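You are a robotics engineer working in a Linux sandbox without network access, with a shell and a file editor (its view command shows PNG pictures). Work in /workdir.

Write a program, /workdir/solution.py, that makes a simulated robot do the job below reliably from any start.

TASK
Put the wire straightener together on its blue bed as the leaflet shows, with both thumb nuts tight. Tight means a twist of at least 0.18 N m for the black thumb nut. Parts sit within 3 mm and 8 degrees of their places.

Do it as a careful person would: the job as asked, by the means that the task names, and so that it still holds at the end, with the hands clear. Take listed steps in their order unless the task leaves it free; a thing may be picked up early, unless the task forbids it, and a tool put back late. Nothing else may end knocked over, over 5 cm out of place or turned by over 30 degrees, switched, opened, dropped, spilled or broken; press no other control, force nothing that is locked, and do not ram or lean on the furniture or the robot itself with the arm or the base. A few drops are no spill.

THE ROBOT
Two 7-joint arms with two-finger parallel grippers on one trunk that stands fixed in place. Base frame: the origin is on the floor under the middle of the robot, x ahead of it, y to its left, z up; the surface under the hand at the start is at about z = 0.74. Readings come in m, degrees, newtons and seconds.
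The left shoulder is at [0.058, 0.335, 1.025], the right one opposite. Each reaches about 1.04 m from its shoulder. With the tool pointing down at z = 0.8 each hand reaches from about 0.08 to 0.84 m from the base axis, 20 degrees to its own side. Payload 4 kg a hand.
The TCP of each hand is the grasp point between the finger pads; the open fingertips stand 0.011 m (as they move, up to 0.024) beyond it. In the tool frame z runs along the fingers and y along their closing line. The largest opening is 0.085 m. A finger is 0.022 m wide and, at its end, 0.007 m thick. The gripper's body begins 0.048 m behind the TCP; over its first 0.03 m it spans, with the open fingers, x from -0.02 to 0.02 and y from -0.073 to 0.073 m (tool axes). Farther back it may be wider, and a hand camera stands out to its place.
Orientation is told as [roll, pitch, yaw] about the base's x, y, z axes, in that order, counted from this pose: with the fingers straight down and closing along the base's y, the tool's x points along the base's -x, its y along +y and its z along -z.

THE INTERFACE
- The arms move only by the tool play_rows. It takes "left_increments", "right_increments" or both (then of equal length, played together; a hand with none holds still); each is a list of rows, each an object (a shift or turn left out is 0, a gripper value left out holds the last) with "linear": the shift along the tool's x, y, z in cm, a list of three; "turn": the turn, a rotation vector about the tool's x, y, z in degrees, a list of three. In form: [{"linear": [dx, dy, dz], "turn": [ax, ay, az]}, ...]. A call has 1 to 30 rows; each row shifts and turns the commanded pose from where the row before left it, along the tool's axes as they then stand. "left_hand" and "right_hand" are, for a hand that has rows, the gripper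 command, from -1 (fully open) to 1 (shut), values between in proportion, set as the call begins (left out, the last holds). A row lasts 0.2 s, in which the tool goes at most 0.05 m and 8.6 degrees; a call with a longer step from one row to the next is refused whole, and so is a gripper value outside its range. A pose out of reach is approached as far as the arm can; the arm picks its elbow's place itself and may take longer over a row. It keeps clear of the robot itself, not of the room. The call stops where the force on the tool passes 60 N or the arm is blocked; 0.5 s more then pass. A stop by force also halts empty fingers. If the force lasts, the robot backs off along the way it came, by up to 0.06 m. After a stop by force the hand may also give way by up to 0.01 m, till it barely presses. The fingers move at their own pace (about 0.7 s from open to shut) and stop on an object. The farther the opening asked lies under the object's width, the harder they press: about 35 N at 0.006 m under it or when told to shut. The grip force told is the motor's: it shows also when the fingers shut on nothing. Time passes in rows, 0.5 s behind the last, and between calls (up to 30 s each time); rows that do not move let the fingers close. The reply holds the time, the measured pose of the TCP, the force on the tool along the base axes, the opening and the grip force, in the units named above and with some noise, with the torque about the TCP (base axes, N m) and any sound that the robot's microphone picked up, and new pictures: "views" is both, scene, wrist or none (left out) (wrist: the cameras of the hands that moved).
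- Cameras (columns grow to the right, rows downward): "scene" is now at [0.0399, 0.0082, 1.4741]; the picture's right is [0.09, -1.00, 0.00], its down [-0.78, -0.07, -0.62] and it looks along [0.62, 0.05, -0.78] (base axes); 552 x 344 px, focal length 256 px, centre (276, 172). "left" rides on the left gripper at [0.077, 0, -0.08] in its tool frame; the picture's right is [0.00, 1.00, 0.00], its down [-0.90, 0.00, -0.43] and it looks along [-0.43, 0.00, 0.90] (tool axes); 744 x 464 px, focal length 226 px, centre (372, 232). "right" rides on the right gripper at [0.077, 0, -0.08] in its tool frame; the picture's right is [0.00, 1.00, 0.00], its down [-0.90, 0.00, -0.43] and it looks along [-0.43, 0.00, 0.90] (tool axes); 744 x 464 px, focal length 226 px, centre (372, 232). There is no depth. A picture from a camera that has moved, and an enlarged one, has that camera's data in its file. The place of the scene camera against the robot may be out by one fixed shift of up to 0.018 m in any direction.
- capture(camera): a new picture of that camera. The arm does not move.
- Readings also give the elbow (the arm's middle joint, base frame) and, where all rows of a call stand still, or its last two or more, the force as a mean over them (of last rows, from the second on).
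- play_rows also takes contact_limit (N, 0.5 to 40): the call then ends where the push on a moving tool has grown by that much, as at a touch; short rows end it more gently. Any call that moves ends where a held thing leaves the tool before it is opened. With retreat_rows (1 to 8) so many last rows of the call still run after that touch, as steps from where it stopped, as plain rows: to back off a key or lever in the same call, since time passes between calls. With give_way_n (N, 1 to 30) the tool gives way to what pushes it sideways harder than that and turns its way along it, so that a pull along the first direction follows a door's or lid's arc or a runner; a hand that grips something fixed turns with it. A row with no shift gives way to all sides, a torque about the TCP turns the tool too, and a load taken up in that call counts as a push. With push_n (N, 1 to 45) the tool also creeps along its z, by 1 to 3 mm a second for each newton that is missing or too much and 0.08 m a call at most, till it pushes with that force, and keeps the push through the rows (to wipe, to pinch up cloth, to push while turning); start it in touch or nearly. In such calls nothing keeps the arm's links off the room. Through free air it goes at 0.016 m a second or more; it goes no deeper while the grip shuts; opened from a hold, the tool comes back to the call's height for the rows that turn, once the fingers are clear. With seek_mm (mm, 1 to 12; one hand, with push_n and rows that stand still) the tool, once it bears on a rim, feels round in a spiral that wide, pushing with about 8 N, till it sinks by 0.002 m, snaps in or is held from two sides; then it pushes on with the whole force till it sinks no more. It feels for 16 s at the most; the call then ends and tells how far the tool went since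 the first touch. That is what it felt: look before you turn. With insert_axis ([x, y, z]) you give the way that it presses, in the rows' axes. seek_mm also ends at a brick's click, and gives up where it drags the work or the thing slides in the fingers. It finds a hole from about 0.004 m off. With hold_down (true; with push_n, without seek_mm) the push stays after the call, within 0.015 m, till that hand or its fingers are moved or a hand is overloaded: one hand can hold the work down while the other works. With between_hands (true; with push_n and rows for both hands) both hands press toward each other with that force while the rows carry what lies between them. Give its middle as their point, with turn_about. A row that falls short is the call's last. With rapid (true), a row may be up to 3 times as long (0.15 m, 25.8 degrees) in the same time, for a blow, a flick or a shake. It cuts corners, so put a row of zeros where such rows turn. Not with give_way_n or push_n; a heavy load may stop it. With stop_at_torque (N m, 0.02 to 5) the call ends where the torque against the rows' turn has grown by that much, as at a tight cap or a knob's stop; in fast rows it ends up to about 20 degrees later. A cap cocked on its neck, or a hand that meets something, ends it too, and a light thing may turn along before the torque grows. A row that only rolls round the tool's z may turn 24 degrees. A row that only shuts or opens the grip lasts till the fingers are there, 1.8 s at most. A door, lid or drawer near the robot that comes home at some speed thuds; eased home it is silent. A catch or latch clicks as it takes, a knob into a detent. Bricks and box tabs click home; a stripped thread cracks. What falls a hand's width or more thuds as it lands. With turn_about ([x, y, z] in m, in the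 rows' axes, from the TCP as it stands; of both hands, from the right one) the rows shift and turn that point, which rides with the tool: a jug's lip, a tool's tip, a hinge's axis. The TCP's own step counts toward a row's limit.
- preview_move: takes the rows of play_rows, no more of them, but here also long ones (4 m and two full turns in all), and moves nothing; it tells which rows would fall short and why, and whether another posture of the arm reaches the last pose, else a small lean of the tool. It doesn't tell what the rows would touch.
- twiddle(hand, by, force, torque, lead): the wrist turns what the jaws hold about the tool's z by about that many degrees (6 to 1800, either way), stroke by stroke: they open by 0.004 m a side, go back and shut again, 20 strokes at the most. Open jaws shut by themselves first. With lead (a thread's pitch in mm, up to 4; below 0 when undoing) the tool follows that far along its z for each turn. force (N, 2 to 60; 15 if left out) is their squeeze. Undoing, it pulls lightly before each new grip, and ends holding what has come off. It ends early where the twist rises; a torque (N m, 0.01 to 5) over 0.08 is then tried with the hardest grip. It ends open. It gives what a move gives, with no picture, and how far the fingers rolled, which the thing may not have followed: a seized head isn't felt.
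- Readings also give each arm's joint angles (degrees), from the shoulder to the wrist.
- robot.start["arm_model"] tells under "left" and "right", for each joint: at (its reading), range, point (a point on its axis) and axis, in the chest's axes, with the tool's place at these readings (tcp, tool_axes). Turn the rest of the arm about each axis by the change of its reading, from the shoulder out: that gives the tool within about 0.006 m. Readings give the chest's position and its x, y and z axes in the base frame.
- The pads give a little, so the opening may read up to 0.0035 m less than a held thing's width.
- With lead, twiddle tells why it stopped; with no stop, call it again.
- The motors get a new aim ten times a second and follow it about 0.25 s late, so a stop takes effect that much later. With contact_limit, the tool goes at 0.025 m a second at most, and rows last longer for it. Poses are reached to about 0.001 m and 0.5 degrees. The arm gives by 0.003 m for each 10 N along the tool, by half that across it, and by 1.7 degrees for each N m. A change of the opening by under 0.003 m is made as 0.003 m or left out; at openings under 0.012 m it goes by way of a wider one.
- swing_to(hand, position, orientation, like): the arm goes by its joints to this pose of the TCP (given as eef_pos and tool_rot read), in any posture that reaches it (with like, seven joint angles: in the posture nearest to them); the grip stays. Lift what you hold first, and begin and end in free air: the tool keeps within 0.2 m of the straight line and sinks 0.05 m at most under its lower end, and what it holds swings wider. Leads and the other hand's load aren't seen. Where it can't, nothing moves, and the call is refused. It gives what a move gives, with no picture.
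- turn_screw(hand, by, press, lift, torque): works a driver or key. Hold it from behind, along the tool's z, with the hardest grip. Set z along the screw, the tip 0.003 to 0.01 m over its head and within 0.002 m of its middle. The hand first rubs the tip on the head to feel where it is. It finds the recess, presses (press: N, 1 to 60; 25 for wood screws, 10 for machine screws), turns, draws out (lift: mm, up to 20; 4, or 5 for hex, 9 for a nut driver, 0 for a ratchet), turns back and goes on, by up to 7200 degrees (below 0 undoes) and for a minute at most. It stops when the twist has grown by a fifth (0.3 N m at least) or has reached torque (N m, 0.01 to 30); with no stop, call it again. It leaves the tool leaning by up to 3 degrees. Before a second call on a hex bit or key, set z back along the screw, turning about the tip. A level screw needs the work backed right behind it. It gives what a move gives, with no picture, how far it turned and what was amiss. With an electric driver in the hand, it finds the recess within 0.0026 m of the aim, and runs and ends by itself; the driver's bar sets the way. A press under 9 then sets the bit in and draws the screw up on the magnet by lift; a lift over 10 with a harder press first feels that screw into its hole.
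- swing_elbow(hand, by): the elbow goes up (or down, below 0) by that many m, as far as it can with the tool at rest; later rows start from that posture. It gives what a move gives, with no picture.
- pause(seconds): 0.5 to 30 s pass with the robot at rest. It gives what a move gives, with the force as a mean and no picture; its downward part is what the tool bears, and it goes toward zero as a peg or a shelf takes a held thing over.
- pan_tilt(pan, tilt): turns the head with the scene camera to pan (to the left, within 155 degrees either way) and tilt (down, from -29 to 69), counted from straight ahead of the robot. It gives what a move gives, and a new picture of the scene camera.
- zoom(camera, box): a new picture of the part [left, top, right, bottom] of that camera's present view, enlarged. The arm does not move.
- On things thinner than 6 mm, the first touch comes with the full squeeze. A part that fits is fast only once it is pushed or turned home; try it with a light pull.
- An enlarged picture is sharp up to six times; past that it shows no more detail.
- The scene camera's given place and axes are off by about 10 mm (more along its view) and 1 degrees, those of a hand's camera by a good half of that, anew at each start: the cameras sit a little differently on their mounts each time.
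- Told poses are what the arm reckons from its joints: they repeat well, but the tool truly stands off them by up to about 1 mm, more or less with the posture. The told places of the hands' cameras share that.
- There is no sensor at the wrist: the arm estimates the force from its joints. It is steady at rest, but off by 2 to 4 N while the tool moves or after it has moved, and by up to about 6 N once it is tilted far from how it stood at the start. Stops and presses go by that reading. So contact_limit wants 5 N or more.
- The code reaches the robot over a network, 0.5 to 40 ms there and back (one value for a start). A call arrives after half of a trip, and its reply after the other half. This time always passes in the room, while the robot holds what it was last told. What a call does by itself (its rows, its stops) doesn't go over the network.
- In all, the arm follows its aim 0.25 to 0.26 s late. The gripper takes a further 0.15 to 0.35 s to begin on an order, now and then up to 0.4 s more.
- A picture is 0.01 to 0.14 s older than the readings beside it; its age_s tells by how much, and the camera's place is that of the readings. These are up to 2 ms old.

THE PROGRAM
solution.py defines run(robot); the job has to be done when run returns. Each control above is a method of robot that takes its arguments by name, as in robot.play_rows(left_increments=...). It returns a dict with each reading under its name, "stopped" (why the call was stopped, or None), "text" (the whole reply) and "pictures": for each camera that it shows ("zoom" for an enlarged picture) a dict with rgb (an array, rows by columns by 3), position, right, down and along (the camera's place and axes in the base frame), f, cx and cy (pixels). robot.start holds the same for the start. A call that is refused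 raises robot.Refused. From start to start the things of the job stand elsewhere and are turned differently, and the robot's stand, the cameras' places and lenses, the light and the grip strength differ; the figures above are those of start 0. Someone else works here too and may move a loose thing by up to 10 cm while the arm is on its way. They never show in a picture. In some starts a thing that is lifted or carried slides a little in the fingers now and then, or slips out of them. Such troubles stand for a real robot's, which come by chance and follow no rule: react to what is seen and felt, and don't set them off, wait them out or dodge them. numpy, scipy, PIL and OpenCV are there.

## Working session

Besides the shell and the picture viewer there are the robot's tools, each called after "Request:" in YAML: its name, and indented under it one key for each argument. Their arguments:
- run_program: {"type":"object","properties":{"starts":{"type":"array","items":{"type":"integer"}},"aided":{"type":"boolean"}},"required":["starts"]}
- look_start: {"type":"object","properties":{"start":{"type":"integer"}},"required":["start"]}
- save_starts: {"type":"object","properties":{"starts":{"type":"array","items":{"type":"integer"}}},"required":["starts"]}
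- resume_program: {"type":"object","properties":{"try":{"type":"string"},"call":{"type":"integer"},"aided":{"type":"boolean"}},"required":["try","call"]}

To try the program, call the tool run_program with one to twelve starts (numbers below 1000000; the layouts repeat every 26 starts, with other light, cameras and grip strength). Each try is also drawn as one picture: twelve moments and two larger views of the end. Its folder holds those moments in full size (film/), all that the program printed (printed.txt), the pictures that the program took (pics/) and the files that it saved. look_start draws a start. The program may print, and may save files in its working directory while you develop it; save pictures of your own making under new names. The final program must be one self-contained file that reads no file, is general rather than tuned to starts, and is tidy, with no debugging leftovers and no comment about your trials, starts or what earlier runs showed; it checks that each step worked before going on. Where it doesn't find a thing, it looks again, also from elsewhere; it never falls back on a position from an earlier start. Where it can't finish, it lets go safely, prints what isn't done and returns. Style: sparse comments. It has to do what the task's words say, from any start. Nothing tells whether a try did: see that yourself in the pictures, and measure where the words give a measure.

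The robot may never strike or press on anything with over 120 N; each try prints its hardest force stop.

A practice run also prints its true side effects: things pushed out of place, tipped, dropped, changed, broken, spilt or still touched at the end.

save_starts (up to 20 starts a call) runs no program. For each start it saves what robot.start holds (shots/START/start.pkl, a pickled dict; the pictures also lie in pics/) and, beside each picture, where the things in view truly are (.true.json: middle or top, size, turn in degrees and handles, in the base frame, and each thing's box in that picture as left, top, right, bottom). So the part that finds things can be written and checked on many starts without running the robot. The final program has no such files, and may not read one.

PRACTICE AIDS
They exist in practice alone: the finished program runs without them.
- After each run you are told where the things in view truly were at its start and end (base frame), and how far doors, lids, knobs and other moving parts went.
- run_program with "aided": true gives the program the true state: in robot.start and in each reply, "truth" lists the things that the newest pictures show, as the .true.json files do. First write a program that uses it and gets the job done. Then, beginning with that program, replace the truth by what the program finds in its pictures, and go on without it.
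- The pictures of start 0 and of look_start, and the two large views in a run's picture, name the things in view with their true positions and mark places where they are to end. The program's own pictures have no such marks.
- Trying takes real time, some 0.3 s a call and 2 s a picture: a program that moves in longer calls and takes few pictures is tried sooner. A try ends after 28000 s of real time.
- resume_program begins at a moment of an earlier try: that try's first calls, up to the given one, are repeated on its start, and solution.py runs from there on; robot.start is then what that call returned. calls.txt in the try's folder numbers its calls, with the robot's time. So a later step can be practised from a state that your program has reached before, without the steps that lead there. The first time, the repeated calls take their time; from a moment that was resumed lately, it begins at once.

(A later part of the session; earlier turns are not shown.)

```bash
cd /workdir && cat src/f_find.py
```

```text
# ---------------------------------------------------------------- finding the parts

TABLE = 0.74
TALLEST_PART = 0.03
WITHIN_REACH = (0.46, 0)
COUNTS = {"block": 2, "bar": 1, "spacer": 3, "roller": 5, "guide": 2, "plate": 1, "nut": 2}
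HUES = {"block": "grey", "roller": "grey", "guide": "grey", "nut": "grey", "spacer": "brass", "plate": "yellow", "bar": "red"}
# The directions that can point up when a part lies flat.
UPS = {"block": (EZ, EX, -EX, EY, -EY), "bar": (EZ, EX, EY), "guide": (EZ, -EZ, EX, EY), "plate": (EZ,),
       "spacer": (EZ, EX), "roller": (EZ, EX), "nut": (EZ, -EZ, EX)}
FINE = (2.5, 1.5, 1, 0.7, 0.4)
TWINS = {"block": (EZ, 5), "guide": (EY, 15), "nut": (EY, 9.8)}


@functools.lru_cache(6)
def colours(shot, board, bed):
    """Which pixels differ from the table, board or bed behind them, and each pixel's tint against the board's."""
    free, on_board, on_top, on_bed = (shot.silhouette([thing]) > 0
                                      for thing in (shot.gripper, board, Thing("top", board.at), bed))
    free, pixel, tint = ~free, shot.ground_pixel(board.at[2, 3]), shot.tint
    foreign, wood = free & ~(widened(on_bed, 2) & widened(~on_bed, 2)), np.array([0.45, 0, 4.7])
    warm, dull = tint[..., 0], free & (tint[..., 1] < 0.28)
    table = warm[dull & ~on_board]
    for region, bare, tolerance, usual in (
            (on_bed, warm < 0, (0.33, 0.12), (-0.85, 0, 0)),
            (on_board & ~on_top, dull, (0.16, 0.09), None),
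            (~on_board, warm > (np.percentile(table, 85) - 0.15 if table.size else 0), (0.09, 0.06), (-0.14, 0.05, 0.42)),
            (on_top & ~on_bed, dull, (0.13, 0.07), (0, 0, 0))):
        bare = bare & dull & region
        if bare.sum() < 50:
            continue
        middle = np.median(tint[bare][::5], 0)
        if usual and bare.mean() > 0.15 or region is on_bed:
            wood = middle - usual
        small = cv2.resize((tint - middle) * bare[..., None], tuple(shot.size // 6), interpolation=cv2.INTER_AREA)
        drift = cv2.medianBlur(np.clip(small * 100 + 128, 0, 255).astype(np.uint8), min(int(0.01 / pixel), 60) * 2 + 1)
        off = tint - middle - (cv2.resize(drift, tuple(shot.size)) - np.float32(128)) / 100
        odd = ((off[..., :2] / tolerance) ** 2).sum(2) + (off[..., 2] / np.where(off[..., 2] > 0, 0.45, 0.9)) ** 2 > 1
        foreign &= odd | ~widened(region, 2 * MM / pixel)
    tint -= np.float32(wood)
    return foreign & (on_board | ~cloth_in(tint, pixel)), tint


def hues(tint):
    warm, green, _ = np.moveaxis(tint, -1, 0)
    return {"red": green < -0.2, "grey": (warm < -0.08) & (np.abs(green) < 0.2),
            "brass": (warm > 0.15) & (green > 0.08) & (green <= 0.32), "yellow": (warm > 0.15) & (green > 0.32)}


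def looks_like(kind, tint):
    hue, bright = hues(tint), tint[..., 2]
    golden = hue["brass"] | hue["yellow"]
    return {"bar": hue["red"], "spacer": golden, "plate": golden, "guide": hue["grey"] & (bright > 0.1),
            "nut": hue["grey"] & (bright < 0.25) | golden}.get(kind, hue["grey"])


@functools.cache
def orientations(kind, tumbled):
    """Distinct rotations of a part: flat on any of its faces, or else at any slant."""
    gap = 3 * MM / SHAPES[kind].radius
    if tumbled:
        pool, gap = Rotation.random(9000, random_state=1).as_matrix(), max(1.3 * gap, 14 * DEG)
    else:
        pool = np.array([rot(EZ * yaw * DEG) @ align(up, EZ) for up in UPS[kind] for yaw in range(360)])
    return distinct(kind, pool, gap)


def distinct(kind, pool, gap):
    kept = []
    while len(pool):
        kept.append(pool[0])
        same = (pool[0] @ symmetries(kind)[:, :3, :3]).reshape(-1, 9)
        pool = pool[(pool.reshape(-1, 9) @ same.T).max(1) < 1 + 2 * np.cos(gap)]
    return kept


def placings(shots, kind, spot, tumbled):
    """A part in each of its rotations, at the place near a spot where it fits the pictures best, with how well."""
    grain, span = (2.2 if kind == "plate" else 0.9) * MM, 19 if len(shots) > 1 else 13
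    steps = np.arange(-span, span + 1) * grain
    places = spot + np.stack(np.meshgrid(steps, steps, steps if len(shots) > 1 else 0), -1).reshape(-1, 3)
    maps = [EdgeMap(shot, spot, grain, 1.3 * span * grain) for shot in shots]
    indices = [edges.index(spot, places) for edges in maps]
    for rotation in orientations(kind, tumbled):
        thing = Thing(kind, pose(spot - rotation @ SHAPES[kind].middle, rotation), tumbled=tumbled)
        votes = sum(edges.votes(thing).take(index) for edges, index in zip(maps, indices))
        thing.at = shifted(thing.at, places[votes.argmax()] - spot)
        yield votes.max(), thing


def twin(thing):
    """The part the other way round, where little but its pin, hole or boss tells the two apart."""
    axis, pivot = TWINS[thing.kind]
    other = copy.copy(thing)
    other.at = thing.at @ about(pose(), EZ * pivot * MM, rot(axis * np.pi))
    return other


def telling_score(thing, rival, shots, others):
    """How well the pictures show those edges of a thing that its rival lacks."""
    scores = [np.zeros(0)]
    for shot in shots:
        local, score = edge_scores(thing, shot, others)
        apart = shot.project(apply(thing.at, local))[:, None] - shot.outline(rival, others)[1]
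        scores.append(score[np.linalg.norm(apart, axis=2).min(1, initial=1e3) * shot.pixel_size(thing.centre) > MM])
    scores = np.concatenate(scores)
    return scores.sum() / (len(scores) + 4)


def evidence(thing, shots, others):
    """How much the pictures speak for a part being this way round (-1 to 1)."""
    if thing.kind not in TWINS:
        return 1.0
    return telling_score(thing, twin(thing), shots, others) - telling_score(twin(thing), thing, shots, others)


def weigh_twin(thing, shots, others):
    """Adds to the evidence for which way round a part is, and turns it round if that says so."""
    thing.certainty += evidence(thing, shots, others)
    if thing.kind in TWINS and thing.certainty + 0.025 * (thing.at[2, 2] - twin(thing).at[2, 2]) < 0:
        thing.at, thing.certainty = twin(thing).at, -thing.certainty


def levelled(thing):
    """Spins a round part's frame so that its y axis is level."""
    if thing.kind in ROUND and abs(thing.at[2, 2]) < 0.999:
        thing.at = thing.at @ pose(rotation=rot(EZ * np.arctan2(thing.at[2, 1], thing.at[2, 0])))
    return thing


def rests_along(thing, shot, footing):
    """The places on the line of sight where a thing would rest on something."""
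    shifts = np.arange(-30, 30, 0.25) * MM
    poses = np.array([shifted(thing.at, shift * unit(thing.centre - shot.eye)) for shift in shifts])
    depths = footing.sunk(poses, thing.shape.points, -2)
    level = np.flatnonzero((depths[:-1] <= 0) & (depths[1:] > 0) & (np.diff(depths) < MM))
    return poses[level if len(level) else [np.abs(depths).argmin()]]


class Bench:
    """All that is known of the table and the things on it."""

    def __init__(self):
        self.ground = np.full(MAP_SIZE, TABLE + 0.09, np.float32)
        self.bed = self.board = None
        self.loose, self.seats = [], {}

    @property
    def fitted(self):
        return list(self.seats.values())

    @property
    def things(self):
        return [thing for thing in (self.board, self.bed, *self.loose, *self.fitted) if thing]

    def missing(self, kind):
        return COUNTS[kind] - sum(thing.kind == kind for thing in self.things)

    def lacking(self):
        return [kind for kind in COUNTS if self.missing(kind) > 0]

    def terrain(self, without=None):
        return Terrain(self.ground, [thing for thing in self.things if thing is not without])

    def skyline(self):
        """The terrain to travel over, which allows for a part standing anywhere and for a missing one on the bed."""
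        floor = self.board.at[2, 3] + TALLEST_PART if self.board else 0
        heap = [Thing("heap", shifted(self.bed.at, 0.055 * EZ))] if self.bed and self.lacking() else []
        return Terrain(np.maximum(self.ground, np.float32(floor)), self.things + heap)

    def footing(self):
        """What a loose part can lie on."""
        plates = [thing for thing in self.loose if thing.kind == "plate"]
        return Terrain(np.full_like(self.ground, self.board.hull[:, 2].min()), [self.board, self.bed, *self.fitted, *plates])

    def map_cloth(self, shot):
        """Raises the ground where a picture shows the cloth from above."""
        table = self.ground.min()
        grid = map_grid(table + 0.01, 1)
        mask = cloth_in(self.colours(shot)[1], shot.ground_pixel(table)) & (shot.silhouette([self.board]) == 0)
        cloth = cv2.remap(mask.astype(np.uint8), shot.project(grid).astype(np.float32), None, cv2.INTER_NEAREST) > 0
        cloth = widened(cloth, 2) & (angle(grid - shot.eye, -EZ) < 25 * DEG)
        self.ground = np.maximum(self.ground, table + cloth * np.minimum(15 + depth_in(cloth), 40) * np.float32(MM))

    def over_bed(self, point, margin=0.005):
        return (np.abs(apply(inv(self.bed.at), point)[:2]) < BED_SIZE[:2] * MM / 2 + margin).all()

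    def astray(self, spot):
        return self.board.shape.distance(apply(inv(self.board.at), [spot]))[0]

    def colours(self, shot):
        return colours(shot, self.board, self.bed)

    def unexplained(self, shot):
        """The pixels that no known thing accounts for. On a known thing, those in the hue of a missing part."""
        left, tint = self.colours(shot)
        hue, known = hues(tint), [Thing("pins", self.bed.at), *self.loose, *self.fitted]
        wanted = {HUES[kind] for kind in self.lacking()}
        for own in hue:
            covered = shot.silhouette(thing for thing in known if HUES.get(thing.kind, "grey") == own)
            covered = widened(covered, 2.5 * MM / shot.ground_pixel(self.board.at[2, 3]))
            left = left & (~covered | np.any([hue[other] for other in wanted - {own}], 0))
        return left

    def promising(self, shot):
        """The unexplained pixels that have the colour of a missing part."""
        return self.unexplained(shot) & np.any([looks_like(kind, self.colours(shot)[1]) for kind in self.lacking()], 0)

    def spots(self, shot):
        """The middles and radii of the patches that nothing accounts for, the likeliest parts first."""
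        level, table = self.board.at[2, 3], self.ground.min()
        pixel, footing = shot.ground_pixel(level), self.footing()
        behind = shot.on_level(np.dstack(np.indices(shot.size[::-1])[::-1]), table)
        mound = (Terrain(self.ground).height(behind) > table + MM) & (shot.silhouette([self.board]) == 0)
        mask = opened(self.unexplained(shot) & ~mound, 2.5 * MM / pixel)
        _, labels, stats, middles = cv2.connectedComponentsWithStats(mask.astype(np.uint8))
        fitting, found = np.bincount(labels[self.promising(shot)], minlength=len(stats)), []
        for (_, _, width, height, area), middle, count in zip(stats[1:], middles[1:], fitting[1:]):
            if count < 0.25 * area:
                continue
            line = np.linspace(shot.on_level(middle, level + 0.07), shot.on_level(middle, table), 60)
            spot = line[np.argmax(line[:, 2] < footing.height(line, -7) + 8 * MM)]
            astray = self.astray(spot)
            area, radius = area * (pixel / MM) ** 2, max(width, height) * pixel / 2
            if area > 50 and radius < 0.13 and astray < 0.25:
                found.append((min(area / 250, 1) - max(astray, 0.03) / 0.1, spot, radius))
        return [entry[1:] for entry in leading(found, 20)]

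    def clashes(self, thing):
        """Whether a pose would put a part inside something else."""
        points = apply(thing.at, thing.shape.points)
        return any(other.shape.distance(apply(inv(other.at), points)).min() < -3 * MM
                   or other.kind == thing.kind and np.linalg.norm(other.centre - thing.centre) < 5 * MM
                   for other in self.things)

    def merit(self, thing, shots):
        """How well a pose explains the pictures: edges in place, the right colour within, and none of it around."""
        shares = []
        for shot in shots:
            pixel, (foreign, tint) = shot.pixel_size(thing.centre), self.colours(shot)
            right, novel = looks_like(thing.kind, tint) & foreign, self.unexplained(shot)
            body, hidden = shot.silhouette([thing]) > 0, shot.silhouette([shot.gripper]) > 0
            rim = widened(body, 5 * MM / pixel) & ~widened(body, 1.5 * MM / pixel) & ~hidden
            inside, fresh, outside = (mask[area].sum() / (area.sum() + 1) for mask, area in (
                (right, body & ~hidden), (right & novel, body & ~hidden), (right & novel, rim)))
            framed = np.clip(2 * shot.frames(apply(thing.at, thing.shape.points)).mean() - 0.5, 0, 1)
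            shares.append(framed * np.sqrt(inside) * min(0.6 + 2 * fresh, 1) * (1 - outside))
        return agreement(thing, shots, self.things) * np.mean(shares)

    def ranged(self, spot, shots):
        """Moves a spot along the first picture's line of sight to where the others show it too."""
        shifts = np.arange(-40, 41, 2) * MM
        line, hits = spot + np.outer(shifts, unit(spot - shots[0].eye)), -2 * np.abs(shifts)
        for shot in shots[1:]:
            side = int(0.025 / shot.pixel_size(spot)) | 1
            dense = cv2.blur(cv2.blur(np.float32(self.promising(shot)), (side, side)), (side, side))
            hits += cv2.remap(dense, np.float32([shot.project(line)]), None, cv2.INTER_LINEAR)[0]
        return line[hits.argmax()]

    def fits(self, kind, shots, spot, tumbled):
        """The best poses of a kind of small part near a spot."""
        footing, others, tilt = self.footing(), self.things, 12 if tumbled else 0.1
        for _, rough in leading(placings(shots, kind, spot, tumbled), 24 if tumbled else 6):
            refine(rough, shots, (8, 8, 8, tilt, tilt, 12), others, (2, 1.5, 1))
            for at in [rough.at] if tumbled else rests_along(rough, shots[0], footing):
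                thing = Thing(kind, at, tumbled=tumbled)
                yield refine(thing, shots, (4, 4, 4 if tumbled else 0.1, tilt, tilt, 8), others, FINE), thing

    def plate_fits(self, kind, shots, spot, tumbled):
        """The best poses of the plate, which is first drawn to the outline of its colour."""
        stencils, tilt = [copy.copy(shot) for shot in shots], 12 if tumbled else 0.1
        for stencil, shot in zip(stencils, shots):
            yellow = np.float32(looks_like(kind, self.colours(shot)[1]))
            stencil.tone = cv2.GaussianBlur(np.dstack([yellow] * 3), (0, 0), 1)
        for _, thing in leading(placings(stencils[:1], kind, spot, False), 6):
            refine(thing, stencils, (30, 30, 30, tilt, tilt, 12), (), (25, 18, 12, 8, 5, 3, 2))
            thing.tumbled = tumbled
            yield refine(thing, shots, (4, 4, 4, tilt, tilt, 8), self.things, FINE), thing

    def recognise(self, shots, spot, kinds, tumbled=False):
        """The part that best explains a spot in the pictures, with its merit."""
        first = shots[0]
        close = first.silhouette([Thing("roller", pose(spot - SHAPES["roller"].middle))]) > 0
        tints = self.colours(first)[1][close & self.unexplained(first)]
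        kinds = [kind for kind in kinds if looks_like(kind, tints).sum() > 0.25 * len(tints) + 20]
        found = [fit for kind in kinds
                 for fit in (self.plate_fits if kind == "plate" else self.fits)(kind, shots, spot, tumbled)]
        possible = [thing for _, thing in leading(found, 30) if not self.clashes(thing)]
        merit, thing = best_of((self.merit(thing, shots), thing) for thing in possible[:10])
        if thing:
            weigh_twin(thing, shots, self.things)
        return merit, thing and levelled(thing)

    def refit(self, thing, shot):
        """Corrects a loose part's pose from a close picture; tells whether the part is there."""
        self.loose.remove(thing)
        EdgeMap(shot, thing.centre, 0.7 * MM, 6 * MM).slide(thing, self.things)
        slack = (2, 2, 1.5, 4, 4, 4) if thing.tumbled else (3, 3, 2 if thing.kind == "plate" else 0.1, 0.1, 0.1, 6)
        refine(thing, [shot], slack, self.things)
        weigh_twin(thing, [shot], self.things)
        merit = self.merit(thing, [shot])
        log("refit", thing.kind, round(merit, 2), round(thing.certainty, 2))
        if merit > 0.3:
            self.loose.append(levelled(thing))
        return merit > 0.3

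    def forget_absent(self, shot):
        foreign, hidden = self.colours(shot)[0], widened(shot.silhouette([shot.gripper]), 5)
        for thing in list(self.loose):
            body = shot.silhouette([thing]) > 0
            in_view = shot.frames(thing.hull).all() and angle(thing.centre - shot.eye, -EZ) < 45 * DEG
            if in_view and not hidden[body].any() and foreign[body].mean() < 0.2:
                self.loose.remove(thing)

    def accounts_for(self, spot):
        return any(thing.shape.distance(apply(inv(thing.at), [spot]))[0] < 5 * MM for thing in self.loose + self.fitted)

    def free_spots(self, kind):
        """Level places with room round them, in front of the bed where both hands reach."""
        heights, spots = self.terrain().layers[0][::4, ::4], []
        step = cv2.morphologyEx(heights, cv2.MORPH_GRADIENT, disc(1)) > MM
        space = depth_in(~step) * 4 * MM - SHAPES[kind].radius
        grid = map_grid(0, 4) + heights[..., None] * EZ
        score = np.minimum(space, 0.05) / 0.02 - (np.linalg.norm(grid[..., :2] - WITHIN_REACH, axis=2) / 0.12) ** 2
        score[(space < 0.015) | (heights > self.board.at[2, 3] + MM) | (grid[..., 0] < 0.34)] = -np.inf
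        for _ in range(3):
            spots.append(grid.reshape(-1, 3)[score.argmax()])
            score[np.linalg.norm(grid - spots[-1], axis=2) < 0.12] = -np.inf
        return spots
```

```bash
cd /workdir && cat src/g_plan.py src/h_scout.py
```

```text
# ---------------------------------------------------------------- grips

# The ways to grip each part: the axis that the fingers close along, the width, and the box that their pads touch.
FACES = {
    "block": [(1, 20, (-18, 0, 0), (18, 0, 10)), (0, 36, (0, -10, 0), (0, 10, 10))],
    "bar": [(0, 7, (0, -40, 0), (0, 40, 26)), (1, 80, (-3.5, 0, 0), (3.5, 0, 26)), (2, 26, (-3.5, -40, 13), (3.5, 40, 13))],
    "spacer": [(1, 16, (0, 0, 0.6), (0, 0, 9.4)), (2, 10, (-6, -6, 5), (6, 6, 5))],
    "roller": [(1, 32, (0, 0, 0.6), (0, 0, 13.4)), (2, 14, (-12, -12, 7), (12, 12, 7))],
    "guide": [(0, 20, (0, -6, 0), (0, 6, 30)), (1, 12, (-10, 0, 0), (10, 0, 30)), (2, 30, (-10, -6, 15), (10, 6, 15))],
    "plate": [(0, 56, (0, -94, 0), (0, 94, 6))],
    "nut": [(1, 26, (0, 0, 4.2), (0, 0, 15.4)), (2, 16, (-6, -6, 8), (6, 6, 8))],
}
# The directions that may point up when a part is set down to be taken anew.
RESTS = {"block": (EZ, EX, -EX, EY, -EY), "bar": (EZ, EX), "guide": (EZ, -EZ, EX, EY), "plate": (EZ,),
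         "spacer": (EZ, EX), "roller": (EZ, EX), "nut": (EZ, -EZ, EX)}
# From ample to tight: the gap at each open finger and the room beside it (mm), and the cost.
ROOMS = [(6, 3, 0), (3.5, 2, 0.8), (2.3, 1, 2.5), (1.7, 0, 8)]
# How far above its seat a part may be let go, to slide down its pin (mm).
RELEASES = {"spacer": (0, 10), "roller": (0, 5)}
REGRIP_COST = 6

Hold = collections.namedtuple("Hold", "arm tool width gap")
Move = collections.namedtuple("Move", "cost pick put at final")


def stances(kind, axis):
    """The tool's axes and sideways offsets (mm) for grips that close along one of a part's axes."""
    closing, ahead = np.eye(3)[axis], EX if axis == 2 else -EZ
    pitches = np.add.outer((-90, 0, 90, 180), (0, 10, 20, 30, 39, 51, 60, 70, 80)).ravel()
    pitches = [0] if kind in ROUND and axis == 2 else pitches[pitches < 90] if kind in FLIPPABLE else pitches
    sideways = (0, -18, 18, -34, 34, -54, 54) if kind == "plate" else (0, -3.7, 3.7, -6, 6, -9, 9)
    for sign, pitch, aside in itertools.product((1, -1) if kind == "block" else (1,), pitches, sideways):
        z = rot(closing * pitch * DEG) @ ahead
        skews = (0, -4, 4, -7, 7) if kind == "plate" else (0,) if kind in ROUND or aside else (0, -7, 7)
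        for skew in skews if abs(pitch) <= 30 else (0,):
            axes = rot(np.cross(closing, ahead) * skew * DEG) @ np.c_[np.cross(sign * closing, z), sign * closing, z]
            yield axes, aside, abs(skew) / 3.5 + 0.2 * (aside != 0)


def grips_on(kind, axis, width, low, high):
    """Each grip on a pair of faces, rated by the pad that covers less of its face."""
    middle = np.add(low, high) / 2
    patch = np.array(list(itertools.product(*(np.linspace(a, b, int(min((b - a) / 0.4, 40)) + 1) for a, b in zip(low, high)))))
    faces = [patch - middle + side * width / 2 * np.eye(3)[axis] for side in (-1, 1)]
    for (axes, aside, cost), depth in itertools.product(stances(kind, axis), (*range(-4, 6), 6, 8, 10)):
        on_pads = [face @ axes - (aside, 0, depth) for face in faces]
        held = min((p[(np.abs(p[:, 0]) < 10.3) & (p[:, 2] < -0.5)] for p in on_pads), key=len)[:, ::2]
        spread = np.ptp(held, axis=0) if len(held) else np.zeros(2)
        if np.linalg.norm(spread) >= 2.3 and (spread[1] >= 2 or axis == 2 or kind in ROUND):
            along, deep = held.mean(0)
            cost += (5 / np.linalg.norm(spread)) ** 3 + (2 / (0.5 - deep)) ** 2 + ((along + aside) / 22) ** 2
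            yield pose((middle + axes @ (aside, 0, depth - finger_tip(width))) * MM, axes), width, cost


@functools.cache
def grips(kind):
    """Tool poses in a part's frame, with the widths between the fingers and how poorly they hold."""
    points, found = SHAPES[kind].points[::3], []
    for face in FACES[kind]:
        body = gripper_shape(face[1])
        body.boxes = body.boxes[4:]
        found += [grip for grip in grips_on(kind, *face) if body.distance(apply(inv(grip[0]), points)).min() > 3 * MM]
    return tuple(np.array(column) for column in zip(*found))


def approach(tools):
    """The way in: as near straight down as the pads allow."""
    closing = tools[..., :3, 1]
    return unit(closing * closing[..., 2:] - EZ)


def room_for(tools, width, terrain, under=0.9):
    """For each tool pose the widest gap to which the terrain lets the fingers open (mm), and how cramped they are."""
    gaps, costs = np.zeros(len(tools)), np.full(len(tools), np.inf)
    backed = tools.copy()
    backed[:, :3, 3] -= 0.012 * approach(tools)
    shut = gripper_skin(width)[0]
    for gap, beside, cost in ROOMS:
        fingers, body = gripper_skin(round(width + 2 * gap))
        left = np.flatnonzero((gaps == 0) & (width + 2 * gap < FULL_OPENING))
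        clear = np.full(len(tools), np.inf)
        for poses, points, margin, extra in ((tools, shut[shut[:, 2] == shut[:, 2].max()][::5], beside, 0),
                                             (tools, np.vstack([fingers, shut]), beside, 0),
                                             (backed, fingers, beside, 0), (tools, body, 2 * beside + 3, 4)):
            clear[left] = np.minimum(clear[left], -terrain.sunk(poses[left], points, margin) / MM - extra)
            left = left[clear[left] > under]
        gaps[left], costs[left] = gap, cost + np.maximum(2.2 - clear[left], 0) ** 2
    return gaps, costs


class Holds:
    """What each grip on a part at a pose costs each arm, over all the part's symmetries."""

    def __init__(self, arms, kind, at, terrain, steepest, extra=0):
        table, self.widths, _ = grips(kind)
        self.arms, self.tools = arms, (at @ symmetries(kind))[:, None] @ table
        lean, slant = angle(self.tools[..., :3, 2], -EZ), np.abs(self.tools[..., 2, 1])
        fair = (lean < steepest * DEG) & (slant < max(slant.min() + 0.14, 0.2)) & (slant < 0.65)
        costs = np.full((len(arms), *fair.shape), np.inf)
        costs[:, fair] = [arm.strain(self.tools[fair]) for arm in arms]
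        self.gaps = np.zeros(fair.shape)
        for width in set(self.widths):
            some = np.isfinite(costs).any(0) & (self.widths == width)
            self.gaps[some], cramped = room_for(self.tools[some], width, terrain)
            costs[:, some] += cramped
        costs += extra + 1.5 * (lean / (steepest * DEG)) ** 2 + 0.2 * np.minimum(lean / (10 * DEG), 1)
        self.costs, self.best = costs.min(1), costs.argmin(1)

    def hold(self, arm, grip):
        index = self.best[arm, grip], grip
        return Hold(self.arms[arm], self.tools[index], self.widths[grip], self.gaps[index])


def resting(kind, rotation, spot):
    shape = SHAPES[kind]
    return pose(spot - (rotation @ shape.middle) * (1, 1, 0) - EZ * (shape.hull @ rotation[2]).min(), rotation)


def lying(kind, ups, spot):
    """The poses in which a part can lie at a spot, with one of the directions pointing up."""
    return [resting(kind, rot(EZ * yaw * DEG) @ align(up, EZ), spot) for up in ups for yaw in range(0, 360, 30)]


def stopovers(arms, kind, spot, terrain):
    rotations = distinct(kind, np.array(lying(kind, RESTS[kind], spot))[:, :3, :3], 10 * DEG)
    return [Holds(arms, kind, resting(kind, rotation, spot), terrain, 62) for rotation in rotations]


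def plan(arms, thing, seat, terrain, spots, whim):
    """The first move of the cheapest way to bring a part to its seat, if need be by way of a free spot.

    whim scatters the costs, so that what has failed isn't tried again and again.
    """
    kind, chance = thing.kind, np.random.default_rng(round(100 * whim))
    poor, pick = grips(kind)[2], Holds(arms, kind, thing.at, terrain, 62)
    finals = [Holds(arms, kind, shifted(seat, EZ * height * MM), terrain, 32, 3 * (height > 0))
              for height in RELEASES.get(kind, (0,))]
    targets, onward = finals, np.array([put.costs for put in finals])
    for spot in spots:
        if (pick.costs + poor + onward).min() < REGRIP_COST + 1:
            break
        stops = stopovers(arms, kind, spot, terrain)
        targets, onward = finals + stops, onward[:len(finals)]
        for _ in range(3):
            rest = [stop.costs + REGRIP_COST + (stop.costs + poor + onward.min(0)).min() for stop in stops]
            onward = np.concatenate([onward[:len(finals)], rest])
        if np.isfinite(pick.costs + onward).any():
            break
    total = pick.costs + poor + onward + whim * (chance.random(len(poor)) + chance.random((len(arms), 1)))
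    target, arm, grip = np.unravel_index(total.argmin(), total.shape)
    pick, put = pick.hold(arm, grip), targets[target].hold(arm, grip)
    return Move(total.min(), pick, put, put.tool @ inv(pick.tool) @ thing.at, target < len(finals))


def strokes(thing, terrain, way, attitude):
    """Level strokes of the shut fingers, with their costs: those that shove a part, and one that drags it by its top."""
    fingers, across = np.vstack(gripper_skin(0)), np.cross(EZ, way)
    tip = attitude @ EZ * finger_tip(0) * MM
    points = apply(thing.at, thing.shape.points) - thing.centre

    def level_path(start, length):
        return np.array([pose(start - tip + way * along, attitude) for along in np.linspace(0, length, 5)])

    for aside in (0, -0.3, 0.3):
        met = points[np.abs(points @ across - aside * thing.shape.radius) < 0.011]
        lever = -(met @ way).min(initial=0)
        path = level_path(thing.centre + across * aside * thing.shape.radius - way * (lever + 0.016), 0.028)
        path[:, 2, 3] += terrain.sunk(path, fingers, 1).max() + 1.5 * MM
        bite = (thing.centre[2] + met[:, 2].max(initial=-1) - apply(path[0], fingers)[:, 2].min()) / MM
        if bite > 1.5:
            yield 4 / bite + 3 * abs(aside) + lever / 0.02, path
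    path = level_path(thing.centre, 0.025)
    path[:, 2, 3] += Terrain(np.zeros(MAP_SIZE, np.float32), [thing]).sunk(path[:1], fingers)[0] - 3 * MM
    if terrain.sunk(path, fingers, 1).max() < 0:
        yield 3, path


def pushes(arms, thing, terrain):
    """The strokes that bring a part toward open ground and within reach, each with its cost and arm."""
    for heading in range(0, 360, 30):
        way = rot(EZ * heading * DEG) @ EX
        ahead = apply(thing.at, thing.shape.points) + 0.02 * way
        if (terrain.height(ahead) - ahead[:, 2]).max() > 4 * MM:
            continue
        crowded = np.mean(terrain.height(ahead, 12) > ahead[:, 2].min() + 4 * MM)
        outward = way[:2] @ unit(thing.centre[:2] - WITHIN_REACH)
        for spin, lean in itertools.product(range(0, 360, 90), (0, 15, 30)):
            attitude = aimed(rot(EY * -lean * DEG) @ -EZ, (heading + spin) * DEG)
            for cost, path in strokes(thing, terrain, way, attitude):
                cost += 15 * crowded + 0.5 * outward + lean / 30
                yield from ((cost + arm.strain(path).max(), arm, path) for arm in arms)


# ---------------------------------------------------------------- looking round

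# Where wide pictures are taken: places across the board and along it, from its middle.
ON_BOARD, ROUND_BOARD = ((0,), (0, 0.3, -0.3)), ((-0.25, 0.1), (-0.5, -0.17, 0.17, 0.5))


class Trouble(Exception):
    pass


def around(point, radius):
    return point + radius * np.array(list(itertools.product((-1, 1), (-1, 1), (-0.3, 0.3))))


def overhead(tools, rays):
    """Prefers sight lines straight down, with the camera on the robot's side of the hand."""
    return (angle(rays, -EZ) / (15 * DEG)) ** 2 + 5 * tools[:, 0, 0]


def afresh(shots, target):
    """Rates sight lines by how much they add to the pictures at hand."""
    def wish(tools, rays):
        alike = sum(np.exp(-(angle(rays, target - shot.eye) / (35 * DEG)) ** 2) for shot in shots)
        return 5 * alike + (angle(rays, -EZ) / (50 * DEG)) ** 4
    return wish


def telling(shots, thing):
    """Rates sight lines on a part: fresh ones, and for a guide those that meet its drilled face."""
    def wish(tools, rays):
        return afresh(shots, thing.centre)(tools, rays) - 6 * (thing.kind == "guide") * np.abs(rays @ thing.at[:3, 1])
    return wish


class Scout(Bench):
    """Moves the hand cameras about to learn where things are."""

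    def __init__(self, robot):
        super().__init__()
        readings = dict(robot.start)
        self.arms = [Arm(robot, name, readings) for name in HANDS]
        self.parked, self.datums = set(), {}

    def park(self, arm):
        if arm not in self.parked:
            self.parked.add(arm)
            goal = pose(arm.shoulder + (0.33, 0.17 * arm.side, -0.03), aimed(-EZ, 80 * DEG * arm.side))
            arm.follow(arm.route(goal, self.skyline()))
            if arm.tangled and arm.is_at(goal, 0.05):
                log("  UNTANGLE", arm.name, arm.read("joint angles"))
                with contextlib.suppress(arm.robot.Refused):
                    arm.call("swing_to", hand=arm.name, position=goal[:3, 3].tolist(), like=arm.home,
                             orientation=[0, 0, 80 * arm.side])
                log("  ->", arm.read("joint angles"))

    def go(self, arm, goal, load=None, tolerance=5 * MM):
        """Takes a hand to a pose, with the other one out of the way; tells whether it arrived."""
        for other in self.arms:
            if other is not arm or arm.tangled and load is None:
                self.park(other)
        self.parked.discard(arm)
        for _ in range(2):
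            if arm.follow(arm.route(goal, self.skyline(), load)): break
            log("  GO", arm.name, arm.readings["stopped"], (arm.tool - goal)[:3, 3] / MM, turn_between(arm.tool, goal) / DEG, arm.read("joint angles"))
            if arm.readings["stopped"] and load is not None:
                break
        return arm.is_at(goal, tolerance)

    def face(self, target, distance, wish, arms=None):
        """Brings a camera to where it sees the target; gives its arm."""
        terrain = self.skyline()
        options = [(*arm.vantage(target, distance, terrain, wish), arm) for arm in arms or self.arms]
        cost, tool, arm = min(options, key=lambda option: option[0] + 0.5 * (option[2] in self.parked))
        if cost == np.inf:
            return None
        self.go(arm, tool)
        return arm

    def find_bed(self, arm):
        """Finds the bed, and gives the picture that shows it."""
        level = TABLE + (BOARD_SIZE[2] + BED_SIZE[2]) * MM
        for x, y in itertools.product((0.64, 0.52, 0.72), (0, 0.15, -0.15)):
            if self.face(np.array([x, y, level]), 0.35, overhead, [arm]):
                shot = arm.snap()
                score, bed = sight_bed(shot, level)
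                if score > 0.4:
                    self.move_bed(bed.at)
                    return shot
        raise Trouble("the bed is not to be seen")

    def move_bed(self, at):
        self.bed = self.bed or Thing("bed", at)
        for thing in self.fitted:
            thing.at = at @ inv(self.bed.at) @ thing.at
        self.bed.at = at

    def circle_bed(self, arm):
        """Looks at the bed from several sides; gives the shots with their matches on it."""
        shots, sightings = [], []

        def wish(tools, rays):
            turned = sum(np.exp(-(turn_between(tools, shot.tool) / (60 * DEG)) ** 2) for shot in shots)
            return 3 * turned + 0.5 * afresh(shots, self.bed.centre)(tools, rays)

        while len(sightings) < 6 and len(shots) < 14 and self.face(self.bed.centre, 0.25, wish, [arm]):
            shots.append(arm.snap(apply(self.bed.at, self.bed.shape.hull * (1.3, 1.15, 1))))
            score, bed = lock_bed(shots[-1], self.bed.at)
            if score > 0.45:
                sightings.append((shots[-1], matches(bed, shots[-1], (), 0.4 * MM)))
        if len(sightings) < 4:
            raise Trouble(f"the {arm.name} camera does not show the bed well enough")
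        return sightings

    def calibrate(self):
        """Learns how the cameras sit on the hands, such that both see the bed at one height."""
        rounds, beds = {}, []
        for arm in self.arms[::-1]:
            rounds[arm] = self.circle_bed(arm)
            beds.append(calibrate(arm, rounds[arm], self.bed.at))
            self.move_bed(beds[-1])
            log("cal", arm.name, self.bed.at[:3, 3] / MM, arm.mount[:3, 3] / MM)
        self.move_bed(nudged(beds[0], twist_between(*beds) / 2))
        self.datums = {arm: calibrate(arm, rounds[arm], self.bed.at, 0.01) for arm in self.arms}

    def map_table(self, shots):
        heading = rot(EZ * np.arctan2(self.bed.at[1, 0], self.bed.at[0, 0]))
        self.board = Thing("board", pose(self.bed.at[:3, 3] - EZ * BED_SIZE[2] * MM, heading))
        refine(self.board, shots, (30, 30, 0.01, 0.001, 0.001, 2), reaches=(25, 15, 8, 4, 2, 1))
        self.ground = map_ground(shots, self.board)

    def overlook(self, target):
        arm = self.face(target, 0.38, overhead)
        if arm and arm.opening < 80:
            arm.grip(FULL_OPENING)
        return arm and arm.snap()

    def scan(self, wide):
        """Takes stock of the parts that lie flat in a wide picture; gives the spots that it has looked at."""
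        self.forget_absent(wide)
        tried, shots = [], []
        while self.lacking() and len(tried) < 24:
            fresh = [(spot, radius) for spot, radius in self.spots(wide) if angle(spot - wide.eye, -EZ) < 42 * DEG
                     and all(np.linalg.norm(spot - old) > 8 * MM for old, _ in tried)]
            if not fresh:
                break
            spot, radius = fresh[0]
            tried.append(fresh[0])
            if not self.over_bed(spot):
                framing = [shot for shot in shots if shot.frames(around(spot, radius + 0.012)).all()]
                shots = framing or [wide.arm.snap(around(spot, radius + 0.025))]
                merit, thing = self.recognise(shots[:1], spot, self.lacking())
                log("  spot", spot / MM // 1, thing and thing.kind, round(merit, 2), thing and round(thing.certainty, 2))
                if merit > 0.45:
                    self.loose.append(thing)
        return tried

    def study(self, spot, radius, patience=1):
        """Looks at a doubtful spot closely and from several sides, for a part that may lie at a slant."""
        shots, blanks, arms = [], [], None
        while self.lacking() and len(shots) < 3 and len(blanks) < patience:
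            if not (arm := self.face(spot, 0.2, afresh(shots + blanks, spot), arms)):
                return
            arms, shot = [arm], arm.snap(around(spot, radius + 0.035))
            if shots:
                shots.append(shot)
                spot = self.ranged(spot, shots) if len(shots) == 2 else spot
                flat, slanted = (self.recognise(shots, spot, self.lacking(), tumbled) for tumbled in (False, True))
                merit, thing = best_of([(1.05 * flat[0], flat[1]), slanted])
                log("  study", len(shots), spot / MM // 1, flat[1] and flat[1].kind, flat[0], slanted[1] and slanted[1].kind, slanted[0], thing and angle(thing.at[:3, 2], EZ) / DEG)
                if merit > (0.55 if len(shots) < 3 else 0.3):
                    return self.loose.append(thing)
                if merit < 0.12:
                    return
                spot = thing.centre
            elif near := [entry for entry in self.spots(shot) if np.linalg.norm(entry[0] - spot) < radius + 0.015]:
                (spot, radius), shots = near[0], [shot]
            else:
                log("  blank", spot / MM // 1)
                blanks.append(shot)

    def resolve(self, doubts, near, studied):
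        """Studies the doubtful spots, the likeliest first, for as long as parts are missing."""
        def unlikelihood(doubt):
            return self.astray(doubt[0]) / 0.05 + np.linalg.norm(doubt[0] - near) / 0.3 - min(doubt[1], 0.015) / 0.01

        for spot, radius in sorted(doubts, key=unlikelihood):
            if not self.accounts_for(spot) and all(np.linalg.norm(spot - old) > 0.015 for old in studied):
                studied.append(spot)
                self.study(spot, radius)

    def stations(self, across, along):
        return [apply(self.board.at, (x, y, 0)) for x in across for y in along]

    def sweep(self, stations, near, studied):
        doubts = []
        for station in sorted(stations, key=lambda station: np.linalg.norm(station - near)):
            if self.lacking() and (wide := self.overlook(station)):
                doubts += self.scan(wide)
        self.resolve(doubts, near, studied)

    def search(self, near, kind):
        """Looks for a missing part: first near a place, then all over the board, then on the table round it."""
        near, studied = np.r_[near[:2], self.board.at[2, 3]], []
        doubts = self.scan(wide) if (wide := self.overlook(near)) else []
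        if self.missing(kind) > 0:
            self.resolve([doubt for doubt in doubts if np.linalg.norm(doubt[0] - near) < 0.2], near, studied)
        if self.missing(kind) > 0 and self.over_bed(near, 0.02):
            self.study(near + 0.04 * EZ, 0.05, 3)
        for places in (ON_BOARD, ROUND_BOARD):
            if self.missing(kind) > 0:
                self.sweep(self.stations(*places), near, studied)

    def survey(self):
        self.loose = []
        self.map_table([self.find_bed(self.arms[1])])
        self.calibrate()
        wides, doubts, studied = [], [], []
        for station in self.stations(*ON_BOARD):
            if wide := self.overlook(station):
                wides.append(wide)
                self.map_table(wides)
                doubts += self.scan(wide)
        self.resolve(doubts, self.bed.centre, studied)
        self.sweep(self.stations(*ROUND_BOARD), self.bed.centre, studied)
        for plate in (thing for thing in self.loose if thing.kind == "plate"):
            supports = [Thing("support", plate.at @ pose((0, y, 0))) for y in (-0.055, 0.055)]
            self.ground = Terrain(self.ground, supports).layers[0]
```

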